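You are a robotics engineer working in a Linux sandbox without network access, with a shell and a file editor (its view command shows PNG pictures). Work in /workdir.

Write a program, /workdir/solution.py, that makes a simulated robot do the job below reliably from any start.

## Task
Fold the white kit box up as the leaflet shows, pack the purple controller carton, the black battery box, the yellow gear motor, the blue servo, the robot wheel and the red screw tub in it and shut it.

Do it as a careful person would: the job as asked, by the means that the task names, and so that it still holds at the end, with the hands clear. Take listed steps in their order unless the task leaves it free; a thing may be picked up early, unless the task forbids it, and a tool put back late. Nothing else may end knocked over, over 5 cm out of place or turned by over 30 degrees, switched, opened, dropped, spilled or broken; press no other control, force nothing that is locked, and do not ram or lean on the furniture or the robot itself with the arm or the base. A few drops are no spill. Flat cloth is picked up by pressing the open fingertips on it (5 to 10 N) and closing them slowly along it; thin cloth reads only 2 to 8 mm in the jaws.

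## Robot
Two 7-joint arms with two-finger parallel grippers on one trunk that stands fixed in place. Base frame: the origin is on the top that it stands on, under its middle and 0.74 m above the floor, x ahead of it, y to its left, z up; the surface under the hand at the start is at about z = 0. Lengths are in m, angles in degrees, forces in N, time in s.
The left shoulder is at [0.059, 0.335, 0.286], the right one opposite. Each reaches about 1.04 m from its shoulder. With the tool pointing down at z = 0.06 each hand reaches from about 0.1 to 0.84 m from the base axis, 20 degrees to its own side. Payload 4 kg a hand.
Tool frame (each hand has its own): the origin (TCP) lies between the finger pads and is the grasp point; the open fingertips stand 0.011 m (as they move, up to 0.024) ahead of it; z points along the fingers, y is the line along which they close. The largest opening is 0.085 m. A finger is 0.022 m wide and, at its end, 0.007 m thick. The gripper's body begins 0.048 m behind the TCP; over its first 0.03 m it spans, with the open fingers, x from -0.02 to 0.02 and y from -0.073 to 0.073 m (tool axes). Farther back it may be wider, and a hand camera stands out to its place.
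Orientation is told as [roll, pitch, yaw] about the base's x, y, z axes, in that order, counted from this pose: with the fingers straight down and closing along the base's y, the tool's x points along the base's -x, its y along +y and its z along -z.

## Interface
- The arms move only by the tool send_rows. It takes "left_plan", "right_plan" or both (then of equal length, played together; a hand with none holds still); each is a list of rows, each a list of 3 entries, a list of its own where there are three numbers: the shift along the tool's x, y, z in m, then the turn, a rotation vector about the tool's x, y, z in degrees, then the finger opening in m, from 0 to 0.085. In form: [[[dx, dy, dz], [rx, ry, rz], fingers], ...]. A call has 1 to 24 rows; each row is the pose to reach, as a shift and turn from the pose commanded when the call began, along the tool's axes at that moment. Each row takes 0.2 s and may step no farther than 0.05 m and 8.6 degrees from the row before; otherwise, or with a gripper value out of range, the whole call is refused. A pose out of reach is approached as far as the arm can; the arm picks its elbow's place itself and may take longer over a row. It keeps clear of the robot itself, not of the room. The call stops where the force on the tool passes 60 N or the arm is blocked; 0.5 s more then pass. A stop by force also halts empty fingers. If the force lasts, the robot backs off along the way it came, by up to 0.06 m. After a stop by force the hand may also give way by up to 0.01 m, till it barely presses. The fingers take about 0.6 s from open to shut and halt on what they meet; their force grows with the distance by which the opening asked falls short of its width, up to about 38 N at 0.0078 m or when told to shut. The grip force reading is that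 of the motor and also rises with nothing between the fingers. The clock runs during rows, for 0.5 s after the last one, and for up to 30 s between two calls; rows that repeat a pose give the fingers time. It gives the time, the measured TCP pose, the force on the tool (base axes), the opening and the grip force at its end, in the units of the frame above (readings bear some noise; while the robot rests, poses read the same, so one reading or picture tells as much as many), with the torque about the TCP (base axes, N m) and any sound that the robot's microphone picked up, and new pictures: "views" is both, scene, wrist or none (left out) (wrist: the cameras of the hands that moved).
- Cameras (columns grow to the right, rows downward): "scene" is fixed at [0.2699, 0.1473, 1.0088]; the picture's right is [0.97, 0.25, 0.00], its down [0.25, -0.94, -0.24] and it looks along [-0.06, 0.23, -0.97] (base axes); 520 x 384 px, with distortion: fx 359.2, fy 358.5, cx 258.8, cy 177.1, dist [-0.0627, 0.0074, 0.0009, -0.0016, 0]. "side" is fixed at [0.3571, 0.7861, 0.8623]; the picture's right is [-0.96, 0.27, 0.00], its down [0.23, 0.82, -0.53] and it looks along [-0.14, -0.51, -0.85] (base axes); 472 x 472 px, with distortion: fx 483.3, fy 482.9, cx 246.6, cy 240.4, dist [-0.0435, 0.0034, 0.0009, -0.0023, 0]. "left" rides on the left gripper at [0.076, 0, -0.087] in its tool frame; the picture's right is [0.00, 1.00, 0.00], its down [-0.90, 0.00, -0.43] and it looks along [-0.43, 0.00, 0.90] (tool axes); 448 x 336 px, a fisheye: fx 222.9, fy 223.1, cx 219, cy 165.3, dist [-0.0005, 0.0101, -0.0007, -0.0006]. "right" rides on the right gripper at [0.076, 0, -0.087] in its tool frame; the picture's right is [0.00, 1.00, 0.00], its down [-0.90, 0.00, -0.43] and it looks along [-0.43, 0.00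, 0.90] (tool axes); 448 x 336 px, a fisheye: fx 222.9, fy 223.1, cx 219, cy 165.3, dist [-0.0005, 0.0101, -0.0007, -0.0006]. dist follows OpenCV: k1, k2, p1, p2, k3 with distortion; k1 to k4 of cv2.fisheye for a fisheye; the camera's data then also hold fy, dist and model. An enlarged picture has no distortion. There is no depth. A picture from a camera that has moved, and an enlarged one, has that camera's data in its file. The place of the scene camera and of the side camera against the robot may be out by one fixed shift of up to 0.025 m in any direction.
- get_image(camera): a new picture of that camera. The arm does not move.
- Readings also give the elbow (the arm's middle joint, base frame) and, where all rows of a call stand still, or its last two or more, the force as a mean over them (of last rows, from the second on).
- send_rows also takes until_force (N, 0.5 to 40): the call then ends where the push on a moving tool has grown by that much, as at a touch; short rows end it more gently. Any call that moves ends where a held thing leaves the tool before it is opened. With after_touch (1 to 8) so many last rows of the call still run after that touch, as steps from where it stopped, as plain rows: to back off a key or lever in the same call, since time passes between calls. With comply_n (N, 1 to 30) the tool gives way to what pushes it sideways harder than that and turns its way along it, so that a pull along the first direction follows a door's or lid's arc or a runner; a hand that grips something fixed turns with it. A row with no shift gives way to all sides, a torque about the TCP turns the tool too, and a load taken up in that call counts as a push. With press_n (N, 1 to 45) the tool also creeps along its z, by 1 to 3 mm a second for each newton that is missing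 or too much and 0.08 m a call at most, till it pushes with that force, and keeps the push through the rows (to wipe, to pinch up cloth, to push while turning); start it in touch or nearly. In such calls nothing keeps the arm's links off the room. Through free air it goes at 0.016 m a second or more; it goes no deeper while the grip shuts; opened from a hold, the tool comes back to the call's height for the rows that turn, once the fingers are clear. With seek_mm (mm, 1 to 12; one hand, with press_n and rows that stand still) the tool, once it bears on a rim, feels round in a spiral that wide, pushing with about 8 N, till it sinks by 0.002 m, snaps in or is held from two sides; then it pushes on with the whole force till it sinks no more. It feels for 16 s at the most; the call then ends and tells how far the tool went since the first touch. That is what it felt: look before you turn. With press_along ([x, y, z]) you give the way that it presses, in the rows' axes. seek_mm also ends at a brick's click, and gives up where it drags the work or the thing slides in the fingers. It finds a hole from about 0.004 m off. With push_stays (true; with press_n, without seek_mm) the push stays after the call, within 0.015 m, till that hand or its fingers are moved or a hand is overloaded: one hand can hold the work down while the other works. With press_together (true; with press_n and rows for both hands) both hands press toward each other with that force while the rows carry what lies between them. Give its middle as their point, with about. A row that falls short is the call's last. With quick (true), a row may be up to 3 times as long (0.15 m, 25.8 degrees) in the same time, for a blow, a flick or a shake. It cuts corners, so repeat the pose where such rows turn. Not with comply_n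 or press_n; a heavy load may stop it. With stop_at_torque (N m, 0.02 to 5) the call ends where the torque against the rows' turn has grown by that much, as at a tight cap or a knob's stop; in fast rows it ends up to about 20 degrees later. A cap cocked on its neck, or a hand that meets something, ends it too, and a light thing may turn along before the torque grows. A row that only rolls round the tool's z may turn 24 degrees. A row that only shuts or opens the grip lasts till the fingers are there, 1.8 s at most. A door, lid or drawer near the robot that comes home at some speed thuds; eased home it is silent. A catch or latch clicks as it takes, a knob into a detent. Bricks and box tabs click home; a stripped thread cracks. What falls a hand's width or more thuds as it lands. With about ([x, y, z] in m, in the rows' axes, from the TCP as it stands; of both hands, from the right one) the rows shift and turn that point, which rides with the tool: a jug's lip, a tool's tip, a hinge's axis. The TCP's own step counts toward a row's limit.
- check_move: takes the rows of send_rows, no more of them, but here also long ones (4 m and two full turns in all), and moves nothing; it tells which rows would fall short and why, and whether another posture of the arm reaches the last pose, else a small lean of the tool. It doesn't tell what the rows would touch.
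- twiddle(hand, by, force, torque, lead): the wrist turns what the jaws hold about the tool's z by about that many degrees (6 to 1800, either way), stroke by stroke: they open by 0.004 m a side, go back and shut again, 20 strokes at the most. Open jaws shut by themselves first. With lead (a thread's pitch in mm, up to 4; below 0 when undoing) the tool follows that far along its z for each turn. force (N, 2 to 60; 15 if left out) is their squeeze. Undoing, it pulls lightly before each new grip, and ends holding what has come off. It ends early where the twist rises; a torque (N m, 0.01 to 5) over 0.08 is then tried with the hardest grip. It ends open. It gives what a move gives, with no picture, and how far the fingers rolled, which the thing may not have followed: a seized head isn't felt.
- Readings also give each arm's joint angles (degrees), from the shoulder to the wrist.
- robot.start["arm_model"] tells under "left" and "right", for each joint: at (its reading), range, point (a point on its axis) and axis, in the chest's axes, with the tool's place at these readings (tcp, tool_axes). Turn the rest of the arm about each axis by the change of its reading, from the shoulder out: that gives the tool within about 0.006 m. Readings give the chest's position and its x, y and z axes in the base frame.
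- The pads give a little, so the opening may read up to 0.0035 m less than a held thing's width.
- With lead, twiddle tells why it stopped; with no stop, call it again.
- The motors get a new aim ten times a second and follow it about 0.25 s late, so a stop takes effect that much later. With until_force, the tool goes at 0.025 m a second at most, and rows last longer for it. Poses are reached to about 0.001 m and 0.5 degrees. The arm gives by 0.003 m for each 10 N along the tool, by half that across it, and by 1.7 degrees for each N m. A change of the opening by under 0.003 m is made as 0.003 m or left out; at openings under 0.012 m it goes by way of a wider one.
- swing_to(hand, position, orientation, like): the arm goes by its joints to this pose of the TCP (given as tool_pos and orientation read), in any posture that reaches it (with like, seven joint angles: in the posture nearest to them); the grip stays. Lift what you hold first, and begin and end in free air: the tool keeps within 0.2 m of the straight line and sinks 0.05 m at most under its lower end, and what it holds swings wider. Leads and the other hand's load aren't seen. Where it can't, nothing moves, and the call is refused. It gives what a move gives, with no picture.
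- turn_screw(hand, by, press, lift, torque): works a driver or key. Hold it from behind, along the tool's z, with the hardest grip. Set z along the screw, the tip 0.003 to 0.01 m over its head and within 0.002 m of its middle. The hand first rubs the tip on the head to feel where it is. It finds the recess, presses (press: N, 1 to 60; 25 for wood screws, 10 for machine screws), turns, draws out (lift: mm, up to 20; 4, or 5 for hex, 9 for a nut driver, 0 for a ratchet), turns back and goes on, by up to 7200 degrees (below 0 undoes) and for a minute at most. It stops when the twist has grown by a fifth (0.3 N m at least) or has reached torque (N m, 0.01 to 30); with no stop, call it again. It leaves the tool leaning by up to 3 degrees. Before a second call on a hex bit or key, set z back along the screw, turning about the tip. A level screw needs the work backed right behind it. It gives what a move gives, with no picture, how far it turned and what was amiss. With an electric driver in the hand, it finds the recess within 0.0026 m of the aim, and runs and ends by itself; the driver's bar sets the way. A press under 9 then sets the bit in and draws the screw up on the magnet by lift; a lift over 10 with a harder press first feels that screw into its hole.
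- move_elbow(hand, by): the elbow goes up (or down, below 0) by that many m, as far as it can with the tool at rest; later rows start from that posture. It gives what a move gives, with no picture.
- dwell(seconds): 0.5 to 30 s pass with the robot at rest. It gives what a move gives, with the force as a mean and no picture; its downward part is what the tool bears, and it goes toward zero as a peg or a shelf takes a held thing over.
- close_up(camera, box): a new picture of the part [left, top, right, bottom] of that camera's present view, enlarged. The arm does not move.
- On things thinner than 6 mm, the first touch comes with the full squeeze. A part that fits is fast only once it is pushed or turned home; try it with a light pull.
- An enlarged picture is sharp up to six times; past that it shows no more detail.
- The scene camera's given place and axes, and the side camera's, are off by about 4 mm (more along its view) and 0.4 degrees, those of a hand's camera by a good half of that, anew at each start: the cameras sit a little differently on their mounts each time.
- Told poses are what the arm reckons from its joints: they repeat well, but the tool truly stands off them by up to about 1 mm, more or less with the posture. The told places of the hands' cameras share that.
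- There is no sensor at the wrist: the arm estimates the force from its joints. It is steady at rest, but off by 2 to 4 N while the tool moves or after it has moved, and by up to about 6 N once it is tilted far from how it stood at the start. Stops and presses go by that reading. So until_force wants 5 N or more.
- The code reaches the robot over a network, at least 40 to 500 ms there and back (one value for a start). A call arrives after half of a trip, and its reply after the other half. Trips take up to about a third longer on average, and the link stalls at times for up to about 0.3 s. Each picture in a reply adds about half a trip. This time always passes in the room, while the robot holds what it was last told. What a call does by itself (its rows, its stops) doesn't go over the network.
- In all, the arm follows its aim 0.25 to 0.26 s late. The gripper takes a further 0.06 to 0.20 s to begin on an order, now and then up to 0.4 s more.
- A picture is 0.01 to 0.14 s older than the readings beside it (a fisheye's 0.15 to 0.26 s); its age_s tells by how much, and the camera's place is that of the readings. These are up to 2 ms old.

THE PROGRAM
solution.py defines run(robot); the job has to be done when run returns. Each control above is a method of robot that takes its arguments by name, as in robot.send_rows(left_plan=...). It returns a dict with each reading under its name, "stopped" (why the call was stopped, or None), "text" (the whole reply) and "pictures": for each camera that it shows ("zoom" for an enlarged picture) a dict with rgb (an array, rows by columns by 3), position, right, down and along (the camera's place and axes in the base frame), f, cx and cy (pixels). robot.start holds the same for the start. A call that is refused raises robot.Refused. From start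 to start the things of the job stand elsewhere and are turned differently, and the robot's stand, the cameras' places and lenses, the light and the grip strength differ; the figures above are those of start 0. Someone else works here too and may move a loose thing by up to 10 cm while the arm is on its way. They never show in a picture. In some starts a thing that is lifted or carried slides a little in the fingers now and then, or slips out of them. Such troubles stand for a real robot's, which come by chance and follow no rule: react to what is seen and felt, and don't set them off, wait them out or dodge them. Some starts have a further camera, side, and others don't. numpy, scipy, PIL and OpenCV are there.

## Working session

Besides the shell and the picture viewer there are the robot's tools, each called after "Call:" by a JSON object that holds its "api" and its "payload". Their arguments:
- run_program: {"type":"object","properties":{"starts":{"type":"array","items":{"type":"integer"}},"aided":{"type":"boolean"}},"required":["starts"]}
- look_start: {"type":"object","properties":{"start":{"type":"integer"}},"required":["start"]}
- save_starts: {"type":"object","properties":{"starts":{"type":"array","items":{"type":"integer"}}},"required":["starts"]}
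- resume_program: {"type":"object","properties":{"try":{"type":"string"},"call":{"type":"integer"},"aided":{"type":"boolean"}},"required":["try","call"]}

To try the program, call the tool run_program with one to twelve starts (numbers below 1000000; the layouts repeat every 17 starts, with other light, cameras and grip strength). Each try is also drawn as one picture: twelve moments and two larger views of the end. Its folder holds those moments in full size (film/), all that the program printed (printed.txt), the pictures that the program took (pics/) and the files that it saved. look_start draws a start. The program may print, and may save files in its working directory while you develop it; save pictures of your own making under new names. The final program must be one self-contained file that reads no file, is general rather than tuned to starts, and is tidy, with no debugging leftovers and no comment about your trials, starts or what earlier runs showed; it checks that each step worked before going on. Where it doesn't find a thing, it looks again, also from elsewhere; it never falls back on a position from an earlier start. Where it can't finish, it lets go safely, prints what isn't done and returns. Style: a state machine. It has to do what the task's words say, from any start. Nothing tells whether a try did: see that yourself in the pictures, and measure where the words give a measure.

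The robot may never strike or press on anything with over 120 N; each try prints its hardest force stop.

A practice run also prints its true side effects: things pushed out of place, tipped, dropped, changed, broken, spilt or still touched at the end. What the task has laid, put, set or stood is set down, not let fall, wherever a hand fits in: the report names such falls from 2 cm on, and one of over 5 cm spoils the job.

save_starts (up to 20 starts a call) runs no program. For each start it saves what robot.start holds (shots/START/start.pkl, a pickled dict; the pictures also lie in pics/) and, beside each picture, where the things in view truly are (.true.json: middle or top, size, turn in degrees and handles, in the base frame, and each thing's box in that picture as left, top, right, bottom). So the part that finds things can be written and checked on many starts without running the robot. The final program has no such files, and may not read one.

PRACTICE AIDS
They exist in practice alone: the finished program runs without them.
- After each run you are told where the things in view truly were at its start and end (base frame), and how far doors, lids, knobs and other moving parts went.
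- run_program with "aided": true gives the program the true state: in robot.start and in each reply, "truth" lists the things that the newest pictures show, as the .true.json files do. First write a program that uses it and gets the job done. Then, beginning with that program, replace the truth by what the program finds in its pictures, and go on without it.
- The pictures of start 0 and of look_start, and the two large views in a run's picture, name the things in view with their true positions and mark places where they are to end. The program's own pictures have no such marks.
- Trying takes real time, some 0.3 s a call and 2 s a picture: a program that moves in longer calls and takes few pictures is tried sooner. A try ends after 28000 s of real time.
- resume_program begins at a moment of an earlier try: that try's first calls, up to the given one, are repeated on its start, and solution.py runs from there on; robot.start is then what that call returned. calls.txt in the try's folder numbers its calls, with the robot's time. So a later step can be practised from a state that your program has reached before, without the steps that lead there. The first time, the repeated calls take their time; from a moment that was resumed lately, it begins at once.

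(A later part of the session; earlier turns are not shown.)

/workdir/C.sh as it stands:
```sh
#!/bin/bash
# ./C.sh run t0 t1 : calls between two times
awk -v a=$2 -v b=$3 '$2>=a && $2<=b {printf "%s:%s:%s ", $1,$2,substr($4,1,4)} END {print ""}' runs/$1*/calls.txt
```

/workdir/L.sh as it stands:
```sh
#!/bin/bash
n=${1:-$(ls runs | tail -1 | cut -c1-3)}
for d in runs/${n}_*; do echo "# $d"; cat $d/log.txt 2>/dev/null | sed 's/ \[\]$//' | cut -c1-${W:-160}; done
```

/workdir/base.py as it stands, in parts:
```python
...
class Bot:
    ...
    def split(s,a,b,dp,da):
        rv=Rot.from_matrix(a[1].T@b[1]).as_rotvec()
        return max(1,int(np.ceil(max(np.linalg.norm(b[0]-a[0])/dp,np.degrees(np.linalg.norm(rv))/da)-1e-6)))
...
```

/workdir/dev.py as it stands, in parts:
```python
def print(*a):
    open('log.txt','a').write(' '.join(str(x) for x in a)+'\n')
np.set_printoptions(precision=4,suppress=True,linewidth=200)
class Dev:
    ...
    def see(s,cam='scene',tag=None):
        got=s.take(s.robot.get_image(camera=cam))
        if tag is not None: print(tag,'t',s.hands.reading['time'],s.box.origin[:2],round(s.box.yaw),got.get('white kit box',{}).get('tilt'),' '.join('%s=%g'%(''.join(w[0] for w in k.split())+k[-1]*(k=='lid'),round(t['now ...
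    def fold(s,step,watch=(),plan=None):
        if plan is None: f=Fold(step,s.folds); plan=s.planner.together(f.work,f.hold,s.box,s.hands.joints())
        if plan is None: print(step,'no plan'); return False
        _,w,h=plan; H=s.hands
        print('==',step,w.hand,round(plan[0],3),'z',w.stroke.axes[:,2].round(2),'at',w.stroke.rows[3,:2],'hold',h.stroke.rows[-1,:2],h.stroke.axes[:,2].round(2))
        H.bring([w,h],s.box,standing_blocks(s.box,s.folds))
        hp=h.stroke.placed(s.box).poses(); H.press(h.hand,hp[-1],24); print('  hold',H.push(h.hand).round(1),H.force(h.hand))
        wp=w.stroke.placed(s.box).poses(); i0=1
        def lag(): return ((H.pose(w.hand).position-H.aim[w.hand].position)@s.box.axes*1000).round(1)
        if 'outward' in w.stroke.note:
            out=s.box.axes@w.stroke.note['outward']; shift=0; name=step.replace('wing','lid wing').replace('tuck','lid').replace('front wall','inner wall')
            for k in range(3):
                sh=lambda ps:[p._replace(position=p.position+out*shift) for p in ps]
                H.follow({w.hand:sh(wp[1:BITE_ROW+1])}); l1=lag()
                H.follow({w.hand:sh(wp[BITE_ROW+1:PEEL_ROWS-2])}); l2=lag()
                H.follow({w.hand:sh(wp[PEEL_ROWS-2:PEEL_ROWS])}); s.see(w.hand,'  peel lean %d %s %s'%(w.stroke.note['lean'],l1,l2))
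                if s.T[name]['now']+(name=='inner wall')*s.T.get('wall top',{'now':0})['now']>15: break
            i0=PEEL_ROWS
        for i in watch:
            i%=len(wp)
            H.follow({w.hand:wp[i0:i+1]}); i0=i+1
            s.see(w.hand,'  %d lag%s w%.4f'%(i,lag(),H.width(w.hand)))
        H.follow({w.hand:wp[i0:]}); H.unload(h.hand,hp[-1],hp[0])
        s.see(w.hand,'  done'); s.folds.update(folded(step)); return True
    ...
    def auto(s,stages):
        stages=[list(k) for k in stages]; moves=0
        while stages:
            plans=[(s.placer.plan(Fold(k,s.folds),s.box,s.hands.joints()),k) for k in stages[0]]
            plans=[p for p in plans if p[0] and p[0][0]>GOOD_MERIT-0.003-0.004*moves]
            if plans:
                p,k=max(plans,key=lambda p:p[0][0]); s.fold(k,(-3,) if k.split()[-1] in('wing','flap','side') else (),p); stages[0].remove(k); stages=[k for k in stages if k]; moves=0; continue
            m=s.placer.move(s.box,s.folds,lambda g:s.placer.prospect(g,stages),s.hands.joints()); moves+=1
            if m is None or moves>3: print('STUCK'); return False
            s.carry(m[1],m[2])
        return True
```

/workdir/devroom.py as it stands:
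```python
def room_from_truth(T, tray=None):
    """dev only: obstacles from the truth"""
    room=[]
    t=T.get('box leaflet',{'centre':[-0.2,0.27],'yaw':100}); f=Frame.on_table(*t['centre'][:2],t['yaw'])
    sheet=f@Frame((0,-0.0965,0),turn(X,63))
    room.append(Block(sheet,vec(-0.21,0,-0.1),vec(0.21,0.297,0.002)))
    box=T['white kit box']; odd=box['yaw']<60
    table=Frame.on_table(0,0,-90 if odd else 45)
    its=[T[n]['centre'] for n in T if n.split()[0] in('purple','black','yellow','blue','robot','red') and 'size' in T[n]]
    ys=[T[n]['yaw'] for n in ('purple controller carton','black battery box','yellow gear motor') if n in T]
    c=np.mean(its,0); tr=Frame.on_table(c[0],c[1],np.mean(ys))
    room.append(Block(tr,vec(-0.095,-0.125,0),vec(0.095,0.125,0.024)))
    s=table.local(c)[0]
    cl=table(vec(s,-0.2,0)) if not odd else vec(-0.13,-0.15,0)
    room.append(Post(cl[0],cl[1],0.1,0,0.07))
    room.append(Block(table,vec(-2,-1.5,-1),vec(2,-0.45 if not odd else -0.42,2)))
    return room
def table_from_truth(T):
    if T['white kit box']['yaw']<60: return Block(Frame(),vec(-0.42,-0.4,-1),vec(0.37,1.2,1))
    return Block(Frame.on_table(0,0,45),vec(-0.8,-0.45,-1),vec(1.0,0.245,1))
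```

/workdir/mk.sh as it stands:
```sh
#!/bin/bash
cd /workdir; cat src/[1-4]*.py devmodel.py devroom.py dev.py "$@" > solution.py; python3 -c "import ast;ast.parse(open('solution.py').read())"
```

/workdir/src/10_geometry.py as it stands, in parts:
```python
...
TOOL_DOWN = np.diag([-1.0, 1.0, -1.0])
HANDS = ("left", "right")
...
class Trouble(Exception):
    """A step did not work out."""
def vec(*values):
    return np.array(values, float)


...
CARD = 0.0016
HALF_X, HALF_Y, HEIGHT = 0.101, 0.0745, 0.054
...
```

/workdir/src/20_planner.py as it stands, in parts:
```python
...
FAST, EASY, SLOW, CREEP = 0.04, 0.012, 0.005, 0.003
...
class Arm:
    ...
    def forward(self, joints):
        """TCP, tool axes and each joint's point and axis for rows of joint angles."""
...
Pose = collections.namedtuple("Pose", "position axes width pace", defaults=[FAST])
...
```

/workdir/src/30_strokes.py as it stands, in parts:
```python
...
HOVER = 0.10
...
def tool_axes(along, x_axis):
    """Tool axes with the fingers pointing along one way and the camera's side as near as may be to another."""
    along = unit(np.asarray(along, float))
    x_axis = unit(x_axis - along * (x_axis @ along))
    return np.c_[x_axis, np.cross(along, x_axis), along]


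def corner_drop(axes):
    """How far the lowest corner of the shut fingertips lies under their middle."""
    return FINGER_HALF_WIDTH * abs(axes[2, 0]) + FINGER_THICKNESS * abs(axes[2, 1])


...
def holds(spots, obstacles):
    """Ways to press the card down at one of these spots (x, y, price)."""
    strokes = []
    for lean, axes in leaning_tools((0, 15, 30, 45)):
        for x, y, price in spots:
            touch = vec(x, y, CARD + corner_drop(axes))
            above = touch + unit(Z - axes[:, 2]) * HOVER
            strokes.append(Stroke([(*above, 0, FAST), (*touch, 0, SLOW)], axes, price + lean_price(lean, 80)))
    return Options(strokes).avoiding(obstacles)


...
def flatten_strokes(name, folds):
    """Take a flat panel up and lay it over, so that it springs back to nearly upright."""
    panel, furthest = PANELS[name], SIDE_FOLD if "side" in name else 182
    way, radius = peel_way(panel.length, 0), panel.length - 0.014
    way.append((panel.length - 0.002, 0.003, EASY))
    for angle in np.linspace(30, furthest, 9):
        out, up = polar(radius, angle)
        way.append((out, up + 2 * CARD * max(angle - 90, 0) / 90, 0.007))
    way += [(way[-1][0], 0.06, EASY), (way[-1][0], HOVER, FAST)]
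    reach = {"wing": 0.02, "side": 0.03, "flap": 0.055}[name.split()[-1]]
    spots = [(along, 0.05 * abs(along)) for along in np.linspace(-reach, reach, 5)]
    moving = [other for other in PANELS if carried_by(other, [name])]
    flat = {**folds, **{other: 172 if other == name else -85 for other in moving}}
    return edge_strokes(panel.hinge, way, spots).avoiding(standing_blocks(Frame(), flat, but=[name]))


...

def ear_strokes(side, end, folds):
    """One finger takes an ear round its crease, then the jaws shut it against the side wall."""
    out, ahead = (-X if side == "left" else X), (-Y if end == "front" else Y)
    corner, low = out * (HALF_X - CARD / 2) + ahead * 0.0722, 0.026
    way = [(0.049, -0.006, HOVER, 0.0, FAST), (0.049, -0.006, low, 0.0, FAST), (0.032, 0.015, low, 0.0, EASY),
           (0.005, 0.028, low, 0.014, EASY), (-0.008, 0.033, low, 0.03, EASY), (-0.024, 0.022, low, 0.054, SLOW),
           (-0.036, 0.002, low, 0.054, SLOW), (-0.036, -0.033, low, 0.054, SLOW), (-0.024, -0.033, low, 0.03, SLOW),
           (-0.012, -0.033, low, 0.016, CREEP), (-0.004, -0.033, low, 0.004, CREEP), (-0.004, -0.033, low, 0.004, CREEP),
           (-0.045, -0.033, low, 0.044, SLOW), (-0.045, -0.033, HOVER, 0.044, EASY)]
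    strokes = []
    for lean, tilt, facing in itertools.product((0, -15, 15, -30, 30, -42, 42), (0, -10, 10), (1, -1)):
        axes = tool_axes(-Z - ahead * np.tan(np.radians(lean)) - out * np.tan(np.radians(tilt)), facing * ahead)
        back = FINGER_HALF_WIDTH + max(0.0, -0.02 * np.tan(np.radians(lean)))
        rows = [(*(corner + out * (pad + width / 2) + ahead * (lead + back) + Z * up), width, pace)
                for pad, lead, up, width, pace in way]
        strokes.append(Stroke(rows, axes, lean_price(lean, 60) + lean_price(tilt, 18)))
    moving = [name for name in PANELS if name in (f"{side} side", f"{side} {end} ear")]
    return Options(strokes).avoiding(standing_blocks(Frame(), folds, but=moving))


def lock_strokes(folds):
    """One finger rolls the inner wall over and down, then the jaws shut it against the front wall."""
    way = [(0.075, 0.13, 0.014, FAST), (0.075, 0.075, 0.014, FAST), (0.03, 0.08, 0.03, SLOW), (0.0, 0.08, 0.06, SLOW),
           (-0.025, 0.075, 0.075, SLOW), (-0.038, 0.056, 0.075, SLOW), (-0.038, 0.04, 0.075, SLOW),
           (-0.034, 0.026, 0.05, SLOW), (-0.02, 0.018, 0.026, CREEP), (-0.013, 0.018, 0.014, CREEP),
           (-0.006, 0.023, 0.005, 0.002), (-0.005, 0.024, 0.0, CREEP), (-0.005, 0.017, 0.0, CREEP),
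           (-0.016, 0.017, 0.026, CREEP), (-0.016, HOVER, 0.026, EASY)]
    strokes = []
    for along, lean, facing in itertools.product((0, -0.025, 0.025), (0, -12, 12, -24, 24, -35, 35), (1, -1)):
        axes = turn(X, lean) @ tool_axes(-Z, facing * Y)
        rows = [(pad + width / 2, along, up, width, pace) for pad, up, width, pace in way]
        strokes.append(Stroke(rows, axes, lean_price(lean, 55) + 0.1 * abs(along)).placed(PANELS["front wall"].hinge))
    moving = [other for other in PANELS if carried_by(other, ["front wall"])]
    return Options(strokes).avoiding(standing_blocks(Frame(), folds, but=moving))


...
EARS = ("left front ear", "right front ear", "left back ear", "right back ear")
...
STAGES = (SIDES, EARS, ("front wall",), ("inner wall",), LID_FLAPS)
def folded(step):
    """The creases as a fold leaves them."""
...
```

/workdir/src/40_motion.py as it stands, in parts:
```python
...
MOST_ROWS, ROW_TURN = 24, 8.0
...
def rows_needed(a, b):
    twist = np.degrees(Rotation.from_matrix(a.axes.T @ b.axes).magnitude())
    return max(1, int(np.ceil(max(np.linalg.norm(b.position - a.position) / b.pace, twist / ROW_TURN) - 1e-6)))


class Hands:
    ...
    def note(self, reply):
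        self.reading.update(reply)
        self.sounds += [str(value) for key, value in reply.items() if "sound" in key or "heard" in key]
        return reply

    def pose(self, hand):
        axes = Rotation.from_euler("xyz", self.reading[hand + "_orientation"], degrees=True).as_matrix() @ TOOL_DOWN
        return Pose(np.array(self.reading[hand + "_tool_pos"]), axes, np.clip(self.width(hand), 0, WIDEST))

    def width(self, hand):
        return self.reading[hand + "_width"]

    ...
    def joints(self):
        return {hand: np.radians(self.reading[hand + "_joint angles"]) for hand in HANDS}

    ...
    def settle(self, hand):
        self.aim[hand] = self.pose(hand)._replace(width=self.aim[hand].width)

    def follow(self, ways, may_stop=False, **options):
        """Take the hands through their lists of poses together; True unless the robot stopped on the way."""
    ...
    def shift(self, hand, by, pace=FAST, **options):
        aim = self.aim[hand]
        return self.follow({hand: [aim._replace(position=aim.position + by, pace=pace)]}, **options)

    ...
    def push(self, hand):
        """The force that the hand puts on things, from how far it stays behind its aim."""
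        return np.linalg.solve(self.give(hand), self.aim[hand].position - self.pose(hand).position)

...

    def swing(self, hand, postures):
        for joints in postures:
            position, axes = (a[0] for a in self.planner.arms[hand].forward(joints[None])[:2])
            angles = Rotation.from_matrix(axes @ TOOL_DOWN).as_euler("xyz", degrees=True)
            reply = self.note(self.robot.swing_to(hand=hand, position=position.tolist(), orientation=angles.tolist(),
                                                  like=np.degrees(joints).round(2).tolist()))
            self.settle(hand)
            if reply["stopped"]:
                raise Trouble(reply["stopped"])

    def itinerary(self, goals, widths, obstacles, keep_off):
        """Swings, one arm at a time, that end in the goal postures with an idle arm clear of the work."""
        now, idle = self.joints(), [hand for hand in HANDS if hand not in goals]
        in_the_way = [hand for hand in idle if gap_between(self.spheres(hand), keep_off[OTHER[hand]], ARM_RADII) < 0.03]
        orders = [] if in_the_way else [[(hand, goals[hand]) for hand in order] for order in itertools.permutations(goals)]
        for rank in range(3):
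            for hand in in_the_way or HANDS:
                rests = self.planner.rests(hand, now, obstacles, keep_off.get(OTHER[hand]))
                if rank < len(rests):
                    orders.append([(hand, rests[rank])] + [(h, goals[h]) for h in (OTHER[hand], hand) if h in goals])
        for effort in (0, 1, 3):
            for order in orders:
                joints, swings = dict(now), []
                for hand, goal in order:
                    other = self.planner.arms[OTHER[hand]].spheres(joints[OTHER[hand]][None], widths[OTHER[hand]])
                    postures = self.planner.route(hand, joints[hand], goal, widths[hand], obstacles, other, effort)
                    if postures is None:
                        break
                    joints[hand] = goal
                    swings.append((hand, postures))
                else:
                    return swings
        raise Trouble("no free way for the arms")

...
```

Call:
{"api": "resume_program", "payload": {"try": "runs/018_start4", "call": 36, "aided": true}}

```text
start 4: the program ran to its end; ended at 88 s after 17 calls; force stops 0; side effects: kit box is still touched; kit box left back ear is still touched; picture: runs/027_start4/film.png
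truly, at the start (base frame, m): white kit box middle [0.298, 0.37, 0.001], turned 110.0 degrees; purple controller carton middle [0.62, 0.601, 0.013], turned -140.0 degrees; white kit box inside top [0.297, 0.369, 0.002], turned 110.0 degrees; black battery box middle [0.551, 0.546, 0.013], turned -143.0 degrees; yellow gear motor middle [0.572, 0.66, 0.014], turned -139.0 degrees; blue servo middle [0.505, 0.604, 0.012], turned -142.0 degrees; robot wheel middle [0.524, 0.72, 0.013], turned -138.0 degrees; red screw tub middle [0.456, 0.665, 0.014], turned -141.0 degrees; box leaflet middle [0.499, 0.135, 0.133], turned -122.0 degrees; white kit box right side middle [0.255, 0.49, 0.001], turned to 0.0 degrees (shut 90.0, open 0.0); white kit box left side middle [0.34, 0.25, 0.001], turned to 0.0 degrees (shut 90.0, open 0.0); white kit box right back ear middle [0.16, 0.456, 0.001], turned to 0.0 degrees (shut 90.0, open 0.0); white kit box left back ear middle [0.245, 0.216, 0.001], turned to 0.0 degrees (shut 90.0, open 0.0); white kit box right front ear middle [0.351, 0.524, 0.001], turned to -0.0 degrees (shut 90.0, open 0.0); white kit box left front ear middle [0.436, 0.284, 0.001], turned to -0.0 degrees (shut 90.0, open 0.0); white kit box left lid wing middle [0.147, 0.191, 0.001], turned to 0.0 degrees (shut 90.0, open 0.0)
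truly, at the end (base frame, m): white kit box middle [0.301, 0.372, 0.001], turned 109.0 degrees; purple controller carton middle [0.62, 0.601, 0.013], turned -140.0 degrees; white kit box inside top [0.3, 0.371, 0.002], turned 109.0 degrees; black battery box middle [0.551, 0.546, 0.013], turned -143.0 degrees; yellow gear motor middle [0.572, 0.66, 0.014], turned -139.0 degrees; blue servo middle [0.505, 0.604, 0.012], turned -142.0 degrees; robot wheel middle [0.524, 0.72, 0.013], turned -138.0 degrees; red screw tub middle [0.456, 0.665, 0.014], turned -141.0 degrees; white kit box left back ear middle [0.254, 0.278, 0.027], turned to 85.0 degrees (shut 90.0, open 0.0); white kit box front wall middle [0.397, 0.405, 0.001], turned to 0.9 degrees (shut 90.0, open 0.0); white kit box wall top middle [0.424, 0.414, 0.002], turned to 0.0 degrees (shut 90.0, open 0.0); white kit box right side middle [0.267, 0.469, 0.028], turned to 84.9 degrees (shut 90.0, open 0.0); white kit box left side middle [0.334, 0.276, 0.028], turned to 90.4 degrees (shut 90.0, open 0.0); white kit box right front ear middle [0.352, 0.517, 0.026], turned to -35.8 degrees (shut 90.0, open 0.0); white kit box back wall middle [0.206, 0.338, 0.001], turned to 0.0 degrees (shut 90.0, open 0.0); white kit box inner wall middle [0.451, 0.424, 0.002], turned to -0.0 degrees (shut 90.0, open 0.0)
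truly, parts that move: white kit box right side turns from 90 (shut) to 0 (open) degrees: 0 at the start, 0 to 86 on the way, 84.9 at the end; white kit box left side turns from 90 (shut) to 0 (open) degrees: 0 at the start, 0 to 90.4 on the way, 90.4 at the end; white kit box right back ear turns from 90 (shut) to 0 (open) degrees: 0 at the start, 0 to 0 on the way, 0 at the end; white kit box left back ear turns from 90 (shut) to 0 (open) degrees: 0 at the start, -37 to 85.6 on the way, 85 at the end; white kit box right front ear turns from 90 (shut) to 0 (open) degrees: -0 at the start, -35.9 to -0 on the way, -35.8 at the end; white kit box left front ear turns from 90 (shut) to 0 (open) degrees: -0 at the start, -34.3 to -0 on the way, -34.3 at the end; white kit box left lid wing turns from 90 (shut) to 0 (open) degrees: 0 at the start, 0 to 0.1 on the way, 0.1 at the end; white kit box front wall turns from 90 (shut) to 0 (open) degrees: 0 at the start, 0 to 1.3 on the way, 0.9 at the end
```

```bash
cd /workdir && W=300 ./L.sh
```

```text
# runs/027_start4
start t 73.4 [0.299 0.371] 109 0 rs=85 rfe=-36 lbe=-37 ls=84 lfe=-34
(-0.003, 0.04, 0.036, 0.0, 0.004) F[ 1.6 -1.1 -1.4] t 79.7 [0.299 0.371] 109 0 lbe=24 rs=85 rfe=-36
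    t 79.7 [0.299 0.371] 109 0 lbe=24 rs=85 rfe=-36
(-0.008, 0.039, 0.038, 0.0, 0.004) F[ 1.9 -1.5 -1.1] t 81.5 [0.3   0.371] 109 0 lbe=28 rs=85 rfe=-36
    t 81.5 [0.3   0.371] 109 0 lbe=28 rs=85 rfe=-36
(-0.018, 0.036, 0.04, 0.0, 0.004) F[ 1.2 -0.9 -1.6] t 83.4 [0.3   0.371] 109 0 lbe=36 rs=85 rfe=-36
    t 83.4 [0.3   0.371] 109 0 lbe=36 rs=85 rfe=-36
(-0.03, 0.024, 0.032, 0.03, 0.005) F[  4.1 -13.3 -12. ] t 85.4 [0.301 0.371] 109 1 lbe=40 rs=85 rfe=-36 bw=-2
    t 85.4 [0.301 0.372] 109 0 lbe=42 rs=85 rfe=-36
(-0.036, 0.002, 0.026, 0.054, 0.005) F[ 1.9 -0.1 -0.9] t 87.8 [0.301 0.372] 109 0 lbe=85 rs=85 ls=90 rfe=-36
    t 87.8 [0.301 0.372] 109 0 lbe=85 rs=85 ls=90 rfe=-36
```

```bash
cd /workdir && python3 - <<'E'
s=open('src/30_strokes.py').read()
i=s.index('def ear_strokes'); j=s.index('    strokes = []\n    for lean, tilt, facing')
s=s[:i]+'''def ear_strokes(side, end, folds):
    """The outer finger takes an ear round its crease, the inner one takes over and shuts it against the side.

    The push is low and rising, or the ear's tip would dig into the card under it."""
    out, ahead = (-X if side == "left" else X), (-Y if end == "front" else Y)
    corner = out * (HALF_X - CARD / 2) + ahead * 0.0722
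    way = [(-0.012, 0.024, HOVER, 0.067, FAST), (-0.012, 0.024, 0.016, 0.067, 0.025), (-0.05, 0.028, 0.017, 0.06, EASY),
           (-0.072, 0.031, 0.022, 0.06, SLOW), (-0.08, 0.022, 0.026, 0.05, SLOW), (-0.078, -0.004, 0.03, 0.04, SLOW),
           (-0.05, -0.004, 0.03, 0.012, 0.008), (-0.042, 0.005, 0.031, 0.012, SLOW), (-0.038, 0.004, 0.031, 0.056, 0.008),
           (-0.036, -0.033, 0.028, 0.054, SLOW), (-0.024, -0.033, 0.026, 0.03, SLOW), (-0.012, -0.033, 0.026, 0.016, CREEP),
           (-0.004, -0.033, 0.026, 0.004, CREEP), (-0.004, -0.033, 0.026, 0.004, CREEP),
           (-0.048, -0.033, 0.026, 0.044, SLOW), (-0.048, -0.033, HOVER, 0.044, EASY)]
'''+s[j:]
i=s.index('           (-0.034, 0.026, 0.05, SLOW)'); j=s.index('    strokes = []\n    for along, lean, facing')
s=s[:i]+'''           (-0.034, 0.02, 0.05, SLOW), (-0.022, 0.007, 0.026, CREEP), (-0.013, 0.007, 0.014, CREEP),
           (-0.004, 0.008, 0.002, CREEP), (-0.004, 0.008, 0.002, CREEP), (-0.008, 0.008, 0.011, CREEP),
           (-0.008, 0.008, 0.011, CREEP), (-0.016, 0.017, 0.026, CREEP), (-0.016, 0.075, 0.026, EASY),
           (-0.0024, 0.075, 0, SLOW), (-0.0024, 0.056, 0, SLOW), (-0.0024, 0.047, 0, CREEP), (-0.0024, HOVER, 0, EASY)]
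'''+s[j:]
s=s.replace("rows = [(pad + width / 2, along, up, width, pace) for pad, up, width, pace in way]","rows = [(pad + width / 2, along, up + corner_drop(axes), width, pace) for pad, up, width, pace in way]")
open('src/30_strokes.py','w').write(s)
s=open('dev.py').read()
s=s.replace("'  %d lag%s w%.4f'%(i,lag(),H.width(w.hand))","'  %d F%s w%.4f%s'%(i,(H.push(w.hand)@s.box.axes).round(1),H.width(w.hand),' CLICK'*('click' in H.reading['text']))")
s=s.replace("s.fold(k,(-3,) if k.split()[-1] in('wing','flap','side') else (),p)","s.fold(k,WATCH.get(k.split()[-1],()) if k!='front wall' else (),p)")
s="WATCH={}\n"+s
open('dev.py','w').write(s)
s=open('src/40_motion.py').read()
s=s.replace("""    return max(1, int(np.ceil(max(np.linalg.norm(b.position - a.position) / b.pace, twist / ROW_TURN) - 1e-6)))""","""    way = np.linalg.norm(b.position - a.position) + abs(b.width - a.width) / 2
    return max(1, int(np.ceil(max(way / b.pace, twist / ROW_TURN) - 1e-6)))""")
open('src/40_motion.py','w').write(s)
E
cat > e9.py <<'E'
def run(robot):
    WATCH.update(ear=(4,7,13),wall=(8,9,11,13,14,15,18))
    d=Dev(robot); d.auto(STAGES); d.see('scene','end')
E
./mk.sh e9.py
```

```text
(no output)
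```

Call:
{"api": "run_program", "payload": {"starts": [2,4], "aided": true}}

```text
start 2: the program ran to its end; ended at 415 s after 165 calls; force stops 0; side effects: none; picture: runs/028_start2/film.png
truly, at the start (base frame, m): white kit box middle [0.327, 0.381, 0.001], turned 117.0 degrees; purple controller carton middle [0.62, 0.603, 0.013], turned -132.0 degrees; white kit box inside top [0.326, 0.381, 0.002], turned 117.0 degrees; black battery box middle [0.561, 0.539, 0.013], turned -135.0 degrees; yellow gear motor middle [0.564, 0.655, 0.014], turned -131.0 degrees; blue servo middle [0.506, 0.589, 0.012], turned -134.0 degrees; robot wheel middle [0.508, 0.706, 0.013], turned -130.0 degrees; red screw tub middle [0.449, 0.642, 0.014], turned -133.0 degrees; goods tray middle [0.535, 0.623, 0.005], turned -133.0 degrees; box leaflet middle [0.534, 0.149, 0.133], turned -132.0 degrees; white kit box right front ear middle [0.359, 0.541, 0.001], turned to -0.0 degrees (shut 90.0, open 0.0); white kit box inner wall middle [0.468, 0.454, 0.001], turned to -0.0 degrees (shut 90.0, open 0.0); white kit box wall top middle [0.443, 0.441, 0.001], turned to -0.0 degrees (shut 90.0, open 0.0); white kit box front wall middle [0.417, 0.428, 0.001], turned to -0.0 degrees (shut 90.0, open 0.0); white kit box left back ear middle [0.297, 0.222, 0.001], turned to 0.0 degrees (shut 90.0, open 0.0); white kit box left lid wing middle [0.202, 0.183, 0.001], turned to 0.0 degrees (shut 90.0, open 0.0)
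truly, at the end (base frame, m): white kit box middle [0.326, 0.329, 0.001], turned 149.0 degrees; purple controller carton middle [0.62, 0.603, 0.013], turned -132.0 degrees; white kit box inside top [0.325, 0.328, 0.002], turned 149.0 degrees; black battery box middle [0.561, 0.539, 0.013], turned -135.0 degrees; yellow gear motor middle [0.564, 0.655, 0.014], turned -131.0 degrees; blue servo middle [0.506, 0.589, 0.012], turned -134.0 degrees; robot wheel middle [0.508, 0.706, 0.013], turned -130.0 degrees; red screw tub middle [0.449, 0.642, 0.014], turned -133.0 degrees; white kit box lid flap middle [0.188, 0.095, 0.024], turned to 85.8 degrees (shut 90.0, open 0.0); white kit box left back ear middle [0.358, 0.228, 0.032], turned to 93.8 degrees (shut 90.0, open 0.0); white kit box back wall middle [0.274, 0.242, 0.001], turned to -0.1 degrees (shut 90.0, open 0.0); white kit box lid middle [0.225, 0.158, 0.001], turned to 0.1 degrees (shut 90.0, open 0.0); white kit box right back ear middle [0.219, 0.303, 0.032], turned to 81.5 degrees (shut 90.0, open 0.0); white kit box right lid wing middle [0.138, 0.205, 0.022], turned to 85.7 degrees (shut 90.0, open 0.0); white kit box left lid wing middle [0.308, 0.104, 0.022], turned to 84.8 degrees (shut 90.0, open 0.0); white kit box left side middle [0.418, 0.274, 0.027], turned to 78.3 degrees (shut 90.0, open 0.0)
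truly, parts that move: white kit box right front ear turns from 90 (shut) to 0 (open) degrees: -0 at the start, -28.8 to 172 on the way, 94.1 at the end; white kit box inner wall turns from 90 (shut) to 0 (open) degrees: -0 at the start, -0 to 44.9 on the way, 23.5 at the end; white kit box wall top turns from 90 (shut) to 0 (open) degrees: -0 at the start, -0 to 50.6 on the way, 27.4 at the end; white kit box front wall turns from 90 (shut) to 0 (open) degrees: -0 at the start, -0.1 to 99.9 on the way, 52.3 at the end; white kit box left back ear turns from 90 (shut) to 0 (open) degrees: 0 at the start, -25.2 to 172 on the way, 93.8 at the end; white kit box left lid wing turns from 90 (shut) to 0 (open) degrees: 0 at the start, -0.1 to 124.8 on the way, 84.8 at the end; white kit box right side turns from 90 (shut) to 0 (open) degrees: 0 at the start, 0 to 147.2 on the way, 79.2 at the end; white kit box right back ear turns from 90 (shut) to 0 (open) degrees: 0 at the start, -28.7 to 139.5 on the way, 81.5 at the end

start 4: the program crashed; ended at 141 s after 54 calls; force stops 0; side effects: none; picture: runs/028_start4/film.png
truly, at the start (base frame, m): white kit box middle [0.298, 0.37, 0.001], turned 110.0 degrees; purple controller carton middle [0.62, 0.601, 0.013], turned -140.0 degrees; white kit box inside top [0.297, 0.369, 0.002], turned 110.0 degrees; black battery box middle [0.551, 0.546, 0.013], turned -143.0 degrees; yellow gear motor middle [0.572, 0.66, 0.014], turned -139.0 degrees; blue servo middle [0.505, 0.604, 0.012], turned -142.0 degrees; robot wheel middle [0.524, 0.72, 0.013], turned -138.0 degrees; red screw tub middle [0.456, 0.665, 0.014], turned -141.0 degrees; box leaflet middle [0.499, 0.135, 0.133], turned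 -122.0 degrees; white kit box right side middle [0.255, 0.49, 0.001], turned to 0.0 degrees (shut 90.0, open 0.0); white kit box left side middle [0.34, 0.25, 0.001], turned to 0.0 degrees (shut 90.0, open 0.0); white kit box right back ear middle [0.16, 0.456, 0.001], turned to 0.0 degrees (shut 90.0, open 0.0); white kit box left back ear middle [0.245, 0.216, 0.001], turned to 0.0 degrees (shut 90.0, open 0.0); white kit box right front ear middle [0.351, 0.524, 0.001], turned to -0.0 degrees (shut 90.0, open 0.0); white kit box left front ear middle [0.436, 0.284, 0.001], turned to -0.0 degrees (shut 90.0, open 0.0); white kit box left lid wing middle [0.147, 0.191, 0.001], turned to 0.0 degrees (shut 90.0, open 0.0)
truly, at the end (base frame, m): white kit box middle [0.299, 0.37, 0.001], turned 108.0 degrees; purple controller carton middle [0.62, 0.601, 0.013], turned -140.0 degrees; white kit box inside top [0.298, 0.369, 0.002], turned 108.0 degrees; black battery box middle [0.551, 0.546, 0.013], turned -143.0 degrees; yellow gear motor middle [0.572, 0.66, 0.014], turned -139.0 degrees; blue servo middle [0.505, 0.604, 0.012], turned -142.0 degrees; robot wheel middle [0.524, 0.72, 0.013], turned -138.0 degrees; red screw tub middle [0.456, 0.665, 0.014], turned -141.0 degrees; white kit box left back ear middle [0.258, 0.274, 0.032], turned to 99.4 degrees (shut 90.0, open 0.0); white kit box right side middle [0.267, 0.471, 0.027], turned to 78.7 degrees (shut 90.0, open 0.0); white kit box left side middle [0.331, 0.268, 0.027], turned to 78.2 degrees (shut 90.0, open 0.0); white kit box right front ear middle [0.341, 0.465, 0.033], turned to 95.5 degrees (shut 90.0, open 0.0); white kit box right back ear middle [0.17, 0.448, 0.025], turned to -16.3 degrees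 (shut 90.0, open 0.0); white kit box back wall middle [0.202, 0.339, 0.001], turned to 0.1 degrees (shut 90.0, open 0.0); white kit box front wall middle [0.395, 0.4, 0.001], turned to 0.1 degrees (shut 90.0, open 0.0); white kit box left front ear middle [0.429, 0.293, 0.025], turned to -12.8 degrees (shut 90.0, open 0.0)
truly, parts that move: white kit box right side turns from 90 (shut) to 0 (open) degrees: 0 at the start, 0 to 146.3 on the way, 78.7 at the end; white kit box left side turns from 90 (shut) to 0 (open) degrees: 0 at the start, 0 to 146.7 on the way, 78.2 at the end; white kit box right back ear turns from 90 (shut) to 0 (open) degrees: 0 at the start, -25.1 to 0.1 on the way, -16.3 at the end; white kit box left back ear turns from 90 (shut) to 0 (open) degrees: 0 at the start, -25 to 172 on the way, 99.4 at the end; white kit box right front ear turns from 90 (shut) to 0 (open) degrees: -0 at the start, -25.2 to 172 on the way, 95.5 at the end; white kit box left front ear turns from 90 (shut) to 0 (open) degrees: -0 at the start, -25.1 to -0 on the way, -12.8 at the end; white kit box left lid wing turns from 90 (shut) to 0 (open) degrees: 0 at the start, 0 to 0.1 on the way, 0.1 at the end; white kit box back wall turns from 90 (shut) to 0 (open) degrees: -0 at the start, -0 to 0.3 on the way, 0.1 at the end
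Traceback (most recent call last):
  File "solution.py", line 1103, in run
    d=Dev(robot); d.auto(STAGES); d.see('scene','end')
                  ~~~~~~^^^^^^^^
  File "solution.py", line 1096, in auto
    p,k=max(plans,key=lambda p:p[0][0]); s.fold(k,WATCH.get(k.split()[-1],()) if k!='front wall' else (),p); stages[0].remove(k); stages=[k for k in stages if k]; moves=0; continue
                                         ~~~~~~^^^^^^^^^^^^^^^^^^^^^^^^^^^^^^^^^^^^^^^^^^^^^^^^^^^^^^^^^^^^
  File "solution.py", line 1061, in fold
    H.bring([w,h],s.box,standing_blocks(s.box,s.folds))
    ~~~~~~~^^^^^^^^^^^^^^^^^^^^^^^^^^^^^^^^^^^^^^^^^^^^
  File "solution.py", line 1010, in bring
    self.swing(hand, postures)
    ~~~~~~~~~~^^^^^^^^^^^^^^^^
  File "solution.py", line 972, in swing
    reply = self.note(self.robot.swing_to(hand=hand, position=position.tolist(), orientation=angles.tolist(),
                      ~~~~~~~~~~~~~~~~~~~^^^^^^^^^^^^^^^^^^^^^^^^^^^^^^^^^^^^^^^^^^^^^^^^^^^^^^^^^^^^^^^^^^^^
Refused: it found no way there; nothing moved
```

```bash
cd /workdir && W=130 ./L.sh | grep -v "peel\|hold \[.*\] \[.*\]$" 
```

```text
# runs/028_start2
  done t 28.4 [0.328 0.381] 118 0 rs=79 rbe=-17 rfe=-17
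  done t 52.2 [0.327 0.381] 118 0 rfe=-17 ls=77 lfe=-12 rs=79 lbe=-12
  4 F[-0.8 -0.6  0.1] w0.0497 t 71.1 [0.327 0.381] 118 0 lbe=56 rs=79 rfe=-17
  7 F[-0.1 -0.7 -0. ] w0.0115 t 74.6 [0.327 0.381] 118 0 lbe=85 rs=79 rfe=-17 ls=75
  13 F[ 0.3 -0.6  0.2] w0.0064 t 83.3 [0.327 0.381] 118 0 lbe=172 ls=90 rs=79 rfe=-17
  done t 88.6 [0.324 0.383] 116 0 lbe=95 ls=78 rfe=-17 rs=79
  4 F[ 0.4 -0.8 -1.1] w0.0499 t 105.0 [0.324 0.383] 116 0 rfe=56 ls=78 lbe=95 rs=90
  7 F[-1.  -2.2 -2.5] w0.0124 t 108.5 [0.324 0.383] 116 0 rfe=87 ls=78 lbe=95 rs=79
  13 F[-1.7 -1.3 -2.1] w0.0069 t 116.7 [0.325 0.384] 116 0 rfe=172 rs=90 ls=78 lbe=95 lfe=-12
  done t 122.4 [0.327 0.383] 115 0 rfe=95 rs=79 lbe=95 ls=78
  4 F[-0.2 -0.8 -0.7] w0.0520 t 137.4 [0.327 0.383] 115 0 lfe=58 lbe=95 rbe=-16 rs=79
  7 F[-1.2 -1.5 -0.4] w0.0120 t 140.9 [0.327 0.384] 115 0 lfe=87 rbe=-16 lbe=94 rs=79 ls=74
  13 F[-0.1 -1.5 -2. ] w0.0032 t 148.6 [0.319 0.376] 107 0 lfe=120 ls=67 rbe=-16 rs=79 lbe=94
  done t 154.3 [0.323 0.374] 107 0 lfe=66 lbe=94 ls=64 rbe=-16 rfe=94
  4 F[0.6 0.6 0.4] w0.0497 t 167.8 [0.323 0.375] 107 0 rbe=62 lbe=94 rs=92 ls=64
  7 F[0.9 0.1 0.3] w0.0124 t 171.3 [0.323 0.375] 107 0 rbe=91 lbe=94 rs=82 ls=64
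  13 F[ 1.1 -0.4 -0.7] w0.0044 t 179.8 [0.332 0.368] 102 0 rbe=140 lbe=94 rs=52 ls=64 rfe=94
  done t 185.5 [0.332 0.368] 102 0 rbe=82 lbe=94 rs=61 rfe=94 ls=64
  done t 214.1 [0.331 0.367] 102 0 iw=12 lbe=94 wt=21 ls=70 rfe=95 fw=45 lfe=69
  8 F[  2.9 -11.7 -29.7] w0.0743 t 233.3 [0.332 0.368] 102 0 wt=36 fw=98 iw=41 lbe=94 rfe=129 ls=77 lfe=133
  9 F[ 3.5 -4.5 -7.3] w0.0729 t 254.0 [0.332 0.368] 102 0 fw=93 wt=44 iw=43 lbe=94 rfe=128 lfe=133 ls=82
  11 F[ 2.2 -4.7 -6.3] w0.0713 t 274.9 [0.332 0.368] 102 0 fw=89 wt=48 iw=44 lbe=94 rfe=124 lfe=129 ls=83
  13 F[ 2.4 -4.4 -6.2] w0.0699 t 286.3 [0.332 0.368] 102 0 fw=88 wt=49 iw=44 lbe=94 rfe=122 lfe=127 ls=83
  14 F[-0.5 -2.5 -5.5] w0.0575 t 288.7 [0.332 0.368] 102 0 wt=51 fw=82 iw=44 lbe=94 rfe=111 lfe=117 ls=81
  15 F[ 0.6  0.2 -1.6] w0.0269 t 290.4 [0.332 0.368] 102 0 iw=25 wt=31 lbe=94 fw=84 ls=79 rfe=95 lfe=88
  18 F[  0.7  -6.2 -33.7] w0.0000 t 293.7 [0.332 0.368] 102 0 iw=45 wt=47 lbe=94 fw=72 ls=80 rfe=95 lfe=86
  done t 297.0 [0.332 0.367] 102 0 iw=24 wt=28 lbe=94 fw=54 rfe=95 lfe=80 ls=78
  done t 323.8 [0.332 0.366] 102 0 rbe=82 llw=85 lbe=94 rs=79
  grip {'wall': 'left side'} 0.0021
  moved want [0.2819 0.319 ] 158 t 345.1 [0.283 0.319] 159 0 ls=78 lbe=94 lfe=80 iw=24 wt=27 fw=53
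  done t 371.7 [0.281 0.319] 159 0 rlw=86 lbe=94 llw=85 rbe=82 ls=78
  grip {'wall': 'left side'} 0.0021
  moved want [0.3262 0.328 ] 149 t 388.4 [0.326 0.328] 149 0 ls=78 lbe=94 lfe=80 rlw=86 iw=24 wt=27
  done t 415.0 [0.326 0.329] 149 0 lf=86 lbe=94 rbe=82 rlw=86 llw=85 ls=78
end t 415.0 [0.326 0.329] 149 0 lf=86 lbe=94 rbe=82 rlw=86 llw=85 ls=78
# runs/028_start4
  done t 29.4 [0.298 0.369] 109 0 rs=79 rbe=-17 rfe=-17
  done t 57.9 [0.297 0.37 ] 109 0 ls=78 rfe=-16 rs=79 lbe=-13 lfe=-13
  4 F[ 0.3 -0.3 -0.7] w0.0497 t 79.8 [0.297 0.37 ] 109 0 rfe=56 ls=78 lbe=-13 rs=88
  7 F[-0.2 -0.4 -0.5] w0.0120 t 83.6 [0.297 0.37 ] 109 0 rfe=86 ls=78 rs=79 lbe=-13
  13 F[-1.   0.3 -0.3] w0.0068 t 92.3 [0.297 0.371] 109 0 rfe=172 rs=91 ls=78 lbe=-13 lfe=-13
  done t 98.5 [0.3   0.369] 108 0 rfe=96 rs=79 ls=78 lbe=-13 lfe=-13
  4 F[ 1.  -0.6  1.1] w0.0497 t 118.8 [0.3   0.369] 108 0 lbe=55 rs=79 rfe=96 ls=90 rbe=-16
  7 F[-0.5 -0.   0.8] w0.0116 t 122.7 [0.3   0.369] 108 0 lbe=86 rs=79 rfe=96 ls=76 rbe=-16
  13 F[-0.3  0.1  0.9] w0.0068 t 134.1 [0.3   0.369] 108 0 lbe=172 ls=90 rs=79 rfe=96 rbe=-16
  done t 139.9 [0.299 0.37 ] 108 0 lbe=99 rs=79 ls=78 rfe=96 rbe=-16 lfe=-13
```

```bash
cd /workdir && python3 - <<'E'
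s=open('src/30_strokes.py').read()
s=s.replace("(-0.038, 0.004, 0.031, 0.056, 0.008),\n           (-0.036, -0.033, 0.028, 0.054, SLOW), (-0.024, -0.033, 0.026, 0.03, SLOW)","(-0.038, 0.005, 0.031, 0.066, EASY),\n           (-0.036, -0.033, 0.028, 0.064, 0.007), (-0.024, -0.033, 0.026, 0.03, 0.007)")
s=s.replace("(-0.048, -0.033, 0.026, 0.044, SLOW), (-0.048, -0.033, HOVER, 0.044, EASY)]","(-0.045, -0.033, 0.026, 0.044, 0.008), (-0.045, -0.033, HOVER, 0.044, 0.02)]")
s=s.replace("    way += [(way[-1][0], 0.06, EASY)","    way += way[-1:] * 4 + [(way[-1][0], 0.06, EASY)")
open('src/30_strokes.py','w').write(s)
s=open('src/40_motion.py').read()
i=s.index('    def swing('); j=s.index('    def itinerary')
s=s[:i]+'''    def swing(self, hand, joints, splits=2):
        """Swing to a posture; where the arm finds no way, take it in halves and at last by rows."""
        position, axes = (a[0] for a in self.planner.arms[hand].forward(joints[None])[:2])
        angles = Rotation.from_matrix(axes @ TOOL_DOWN).as_euler("xyz", degrees=True)
        try:
            reply = self.note(self.robot.swing_to(hand=hand, position=position.tolist(), orientation=angles.tolist(),
                                                  like=np.degrees(joints).round(2).tolist()))
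        except self.robot.Refused:
            log("swing refused", hand, np.degrees(self.joints()[hand]).round(), np.degrees(joints).round(), splits)
            if not splits:
                self.follow({hand: [Pose(position, axes, self.aim[hand].width, 0.025)]})
                return
            self.swing(hand, (self.joints()[hand] + joints) / 2, splits - 1)
            self.swing(hand, joints, splits - 1)
            return
        self.settle(hand)
        if reply["stopped"]:
            raise Trouble(reply["stopped"])

'''+s[j:]
s=s.replace('''                self.swing(hand, postures)
''','''                for joints in postures:
                    self.swing(hand, joints)
''')
open('src/40_motion.py','w').write(s)
s=open('dev.py').read()
s=s.replace("np.set_printoptions","log=print\nnp.set_printoptions")
open('dev.py','w').write(s)
E
./C.sh 018_start2 186 192
cat > e15.py <<'E'
def run(robot):
    d=Dev(robot,2,{'left side':82,'right side':84,**{e:87 for e in EARS},**folded('front wall')})
    for h in HANDS: d.hands.aim[h]=d.hands.aim[h]._replace(width=0)
    d.fold('inner wall',(6,8,9,11,13,14,15,18))
E
./mk.sh e15.py
```

```text
84:187.8:send 85:189.1:send 86:189.2:get_ 
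```

Call:
{"api": "resume_program", "payload": {"try": "runs/018_start2", "call": 86, "aided": true}}

```text
start 2: the program ran to its end; ended at 237 s after 25 calls; force stops 0; side effects: none; picture: runs/029_start2/film.png
truly, at the start (base frame, m): white kit box middle [0.327, 0.381, 0.001], turned 117.0 degrees; purple controller carton middle [0.62, 0.603, 0.013], turned -132.0 degrees; white kit box inside top [0.326, 0.381, 0.002], turned 117.0 degrees; black battery box middle [0.561, 0.539, 0.013], turned -135.0 degrees; yellow gear motor middle [0.564, 0.655, 0.014], turned -131.0 degrees; blue servo middle [0.506, 0.589, 0.012], turned -134.0 degrees; robot wheel middle [0.508, 0.706, 0.013], turned -130.0 degrees; red screw tub middle [0.449, 0.642, 0.014], turned -133.0 degrees; goods tray middle [0.535, 0.623, 0.005], turned -133.0 degrees; box leaflet middle [0.534, 0.149, 0.133], turned -132.0 degrees; white kit box right front ear middle [0.359, 0.541, 0.001], turned to -0.0 degrees (shut 90.0, open 0.0); white kit box inner wall middle [0.468, 0.454, 0.001], turned to -0.0 degrees (shut 90.0, open 0.0); white kit box wall top middle [0.443, 0.441, 0.001], turned to -0.0 degrees (shut 90.0, open 0.0); white kit box front wall middle [0.417, 0.428, 0.001], turned to -0.0 degrees (shut 90.0, open 0.0); white kit box left back ear middle [0.297, 0.222, 0.001], turned to 0.0 degrees (shut 90.0, open 0.0); white kit box left lid wing middle [0.202, 0.183, 0.001], turned to 0.0 degrees (shut 90.0, open 0.0)
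truly, at the end (base frame, m): white kit box middle [0.331, 0.381, 0.001], turned 115.0 degrees; purple controller carton middle [0.62, 0.603, 0.013], turned -132.0 degrees; white kit box inside top [0.33, 0.38, 0.002], turned 115.0 degrees; black battery box middle [0.561, 0.539, 0.013], turned -135.0 degrees; yellow gear motor middle [0.564, 0.655, 0.014], turned -131.0 degrees; blue servo middle [0.506, 0.589, 0.012], turned -134.0 degrees; robot wheel middle [0.508, 0.706, 0.013], turned -130.0 degrees; red screw tub middle [0.449, 0.642, 0.014], turned -133.0 degrees; white kit box wall top middle [0.41, 0.417, 0.054], turned to 48.7 degrees (shut 90.0, open 0.0); white kit box inner wall middle [0.385, 0.406, 0.053], turned to 63.1 degrees (shut 90.0, open 0.0); white kit box front wall middle [0.405, 0.415, 0.027], turned to 75.3 degrees (shut 90.0, open 0.0); white kit box right back ear middle [0.233, 0.416, 0.028], turned to 86.5 degrees (shut 90.0, open 0.0); white kit box right front ear middle [0.367, 0.477, 0.028], turned to 88.6 degrees (shut 90.0, open 0.0); white kit box left front ear middle [0.428, 0.346, 0.028], turned to 88.6 degrees (shut 90.0, open 0.0); white kit box left back ear middle [0.295, 0.283, 0.028], turned to 85.8 degrees (shut 90.0, open 0.0); white kit box back wall middle [0.24, 0.338, 0.001], turned to 0.0 degrees (shut 90.0, open 0.0)
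truly, parts that move: white kit box right front ear turns from 90 (shut) to 0 (open) degrees: -0 at the start, -68.7 to 142.3 on the way, 88.6 at the end; white kit box inner wall turns from 90 (shut) to 0 (open) degrees: -0 at the start, -0 to 106.5 on the way, 63.1 at the end; white kit box wall top turns from 90 (shut) to 0 (open) degrees: -0 at the start, -0 to 94.8 on the way, 48.7 at the end; white kit box front wall turns from 90 (shut) to 0 (open) degrees: -0 at the start, -0.5 to 90.9 on the way, 75.3 at the end; white kit box left back ear turns from 90 (shut) to 0 (open) degrees: 0 at the start, -41.6 to 140.2 on the way, 85.8 at the end; white kit box left lid wing turns from 90 (shut) to 0 (open) degrees: 0 at the start, 0 to 0.4 on the way, 0.4 at the end; white kit box right side turns from 90 (shut) to 0 (open) degrees: 0 at the start, 0 to 162.9 on the way, 88.6 at the end; white kit box right back ear turns from 90 (shut) to 0 (open) degrees: 0 at the start, -69.7 to 141 on the way, 86.5 at the end
```

```bash
cd /workdir && W=150 ./L.sh
```

```text
# runs/029_start2
== inner wall left 0.017 z [ 0.  0. -1.] at [ 0.     -0.1048] hold [0.03 0.05] [ 0.35 -0.35 -0.87]
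  hold [  0.9   4.1 -21.8] [ 0.4 -3.1 21.1]
  6 F[-1.8 -1.  -2.8] w0.0775 t 217.0 [0.332 0.381] 115 0 wt=59 fw=91 iw=53 rbe=86 rfe=94 lfe=94 lbe=86
  8 F[-1.4 -0.5 -1.9] w0.0260 t 220.5 [0.332 0.381] 115 0 iw=64 fw=89 wt=95 rbe=86 rfe=90 lfe=90 lbe=86
  9 F[-1.9 -1.2 -0.9] w0.0168 t 222.5 [0.332 0.381] 115 0 iw=80 fw=89 wt=88 rbe=86 rfe=90 lfe=90 lbe=86
  11 F[-1.8  1.4 -0.5] w0.0064 t 224.8 [0.332 0.381] 115 0 iw=106 fw=90 wt=74 rbe=86 rfe=90 lfe=90 lbe=86
  13 F[-1.8  0.1 -1.1] w0.0108 t 226.3 [0.332 0.381] 115 0 iw=106 fw=90 wt=73 rbe=86 rfe=90 lfe=90 lbe=86
  14 F[-1.6  0.8 -0.2] w0.0269 t 228.7 [0.332 0.381] 115 0 iw=106 wt=73 fw=90 rbe=86 rfe=90 lfe=90 lbe=86
  15 F[-1.6 -1.6 -2.2] w0.0269 t 230.4 [0.332 0.381] 115 0 wt=73 rbe=86 iw=106 fw=90 lbe=86 rs=89 rfe=90
  18 F[ -2.4  -4.6 -20.7] w0.0000 t 233.3 [0.332 0.381] 115 0 wt=74 iw=105 fw=90 rbe=86 rfe=90 lfe=90 lbe=86
  done t 236.9 [0.331 0.381] 115 0 wt=62 iw=83 fw=88 rbe=86 rfe=90 lfe=90 lbe=86
```

```bash
cd /workdir && ./C.sh 029 222 231; cat runs/029_start2/calls.txt | tail -22 | head -3; cat > e16.py <<'E'
def proj(cam,P):
    d=np.asarray(P)-np.array(cam['position']); x,y,z=d@cam['right'],d@cam['down'],d@cam['along']
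    if cam.get('model')=='fisheye': r=np.hypot(x,y); th=np.arctan2(r,z); return vec(cam['cx']+cam['f']*x/r*th,cam['cy']+cam['f']*y/r*th)
    return vec(cam['cx']+cam['f']*x/z,cam['cy']+cam['f']*y/z)
def zoom(robot,cam,P,half):
    c=robot.get_image(camera=cam)['pictures'][cam]; u,v=proj(c,P); return robot.close_up(camera=cam,box=[int(u-half),int(v-half*0.75),int(u+half),int(v+half*0.75)])
def run(robot):
    d=Dev(robot,2); H=d.hands
    for h in HANDS: H.aim[h]=H.aim[h]._replace(width=0)
    H.shift('left',vec(0,0,0.15)+d.box.axes@vec(0,-0.1,0))
    H.shift('right',vec(0,0,0.03))
    a=d.box.axes@tool_axes(vec(0,-0.3,-1),Y) 
    p=H.pose('right'); print(p.axes.T@d.box.axes)
    d.see('right','x')
    for x in (-0.056,0.056):
        for cam in ('right','scene'):
            try: zoom(robot,cam,d.box(vec(x,-0.07,0.002)),36 if cam=='right' else 20)
            except robot.Refused as e: print(e)
E
./mk.sh e16.py
```

```text
97:222.5:send 98:222.6:get_ 99:224.8:send 100:224.8:get_ 101:226.3:send 102:226.3:get_ 103:228.7:send 104:228.8:get_ 105:230.4:send 106:230.5:get_ 
90 205.7 s send_rows
91 208.1 s send_rows
92 214.0 s send_rows
```

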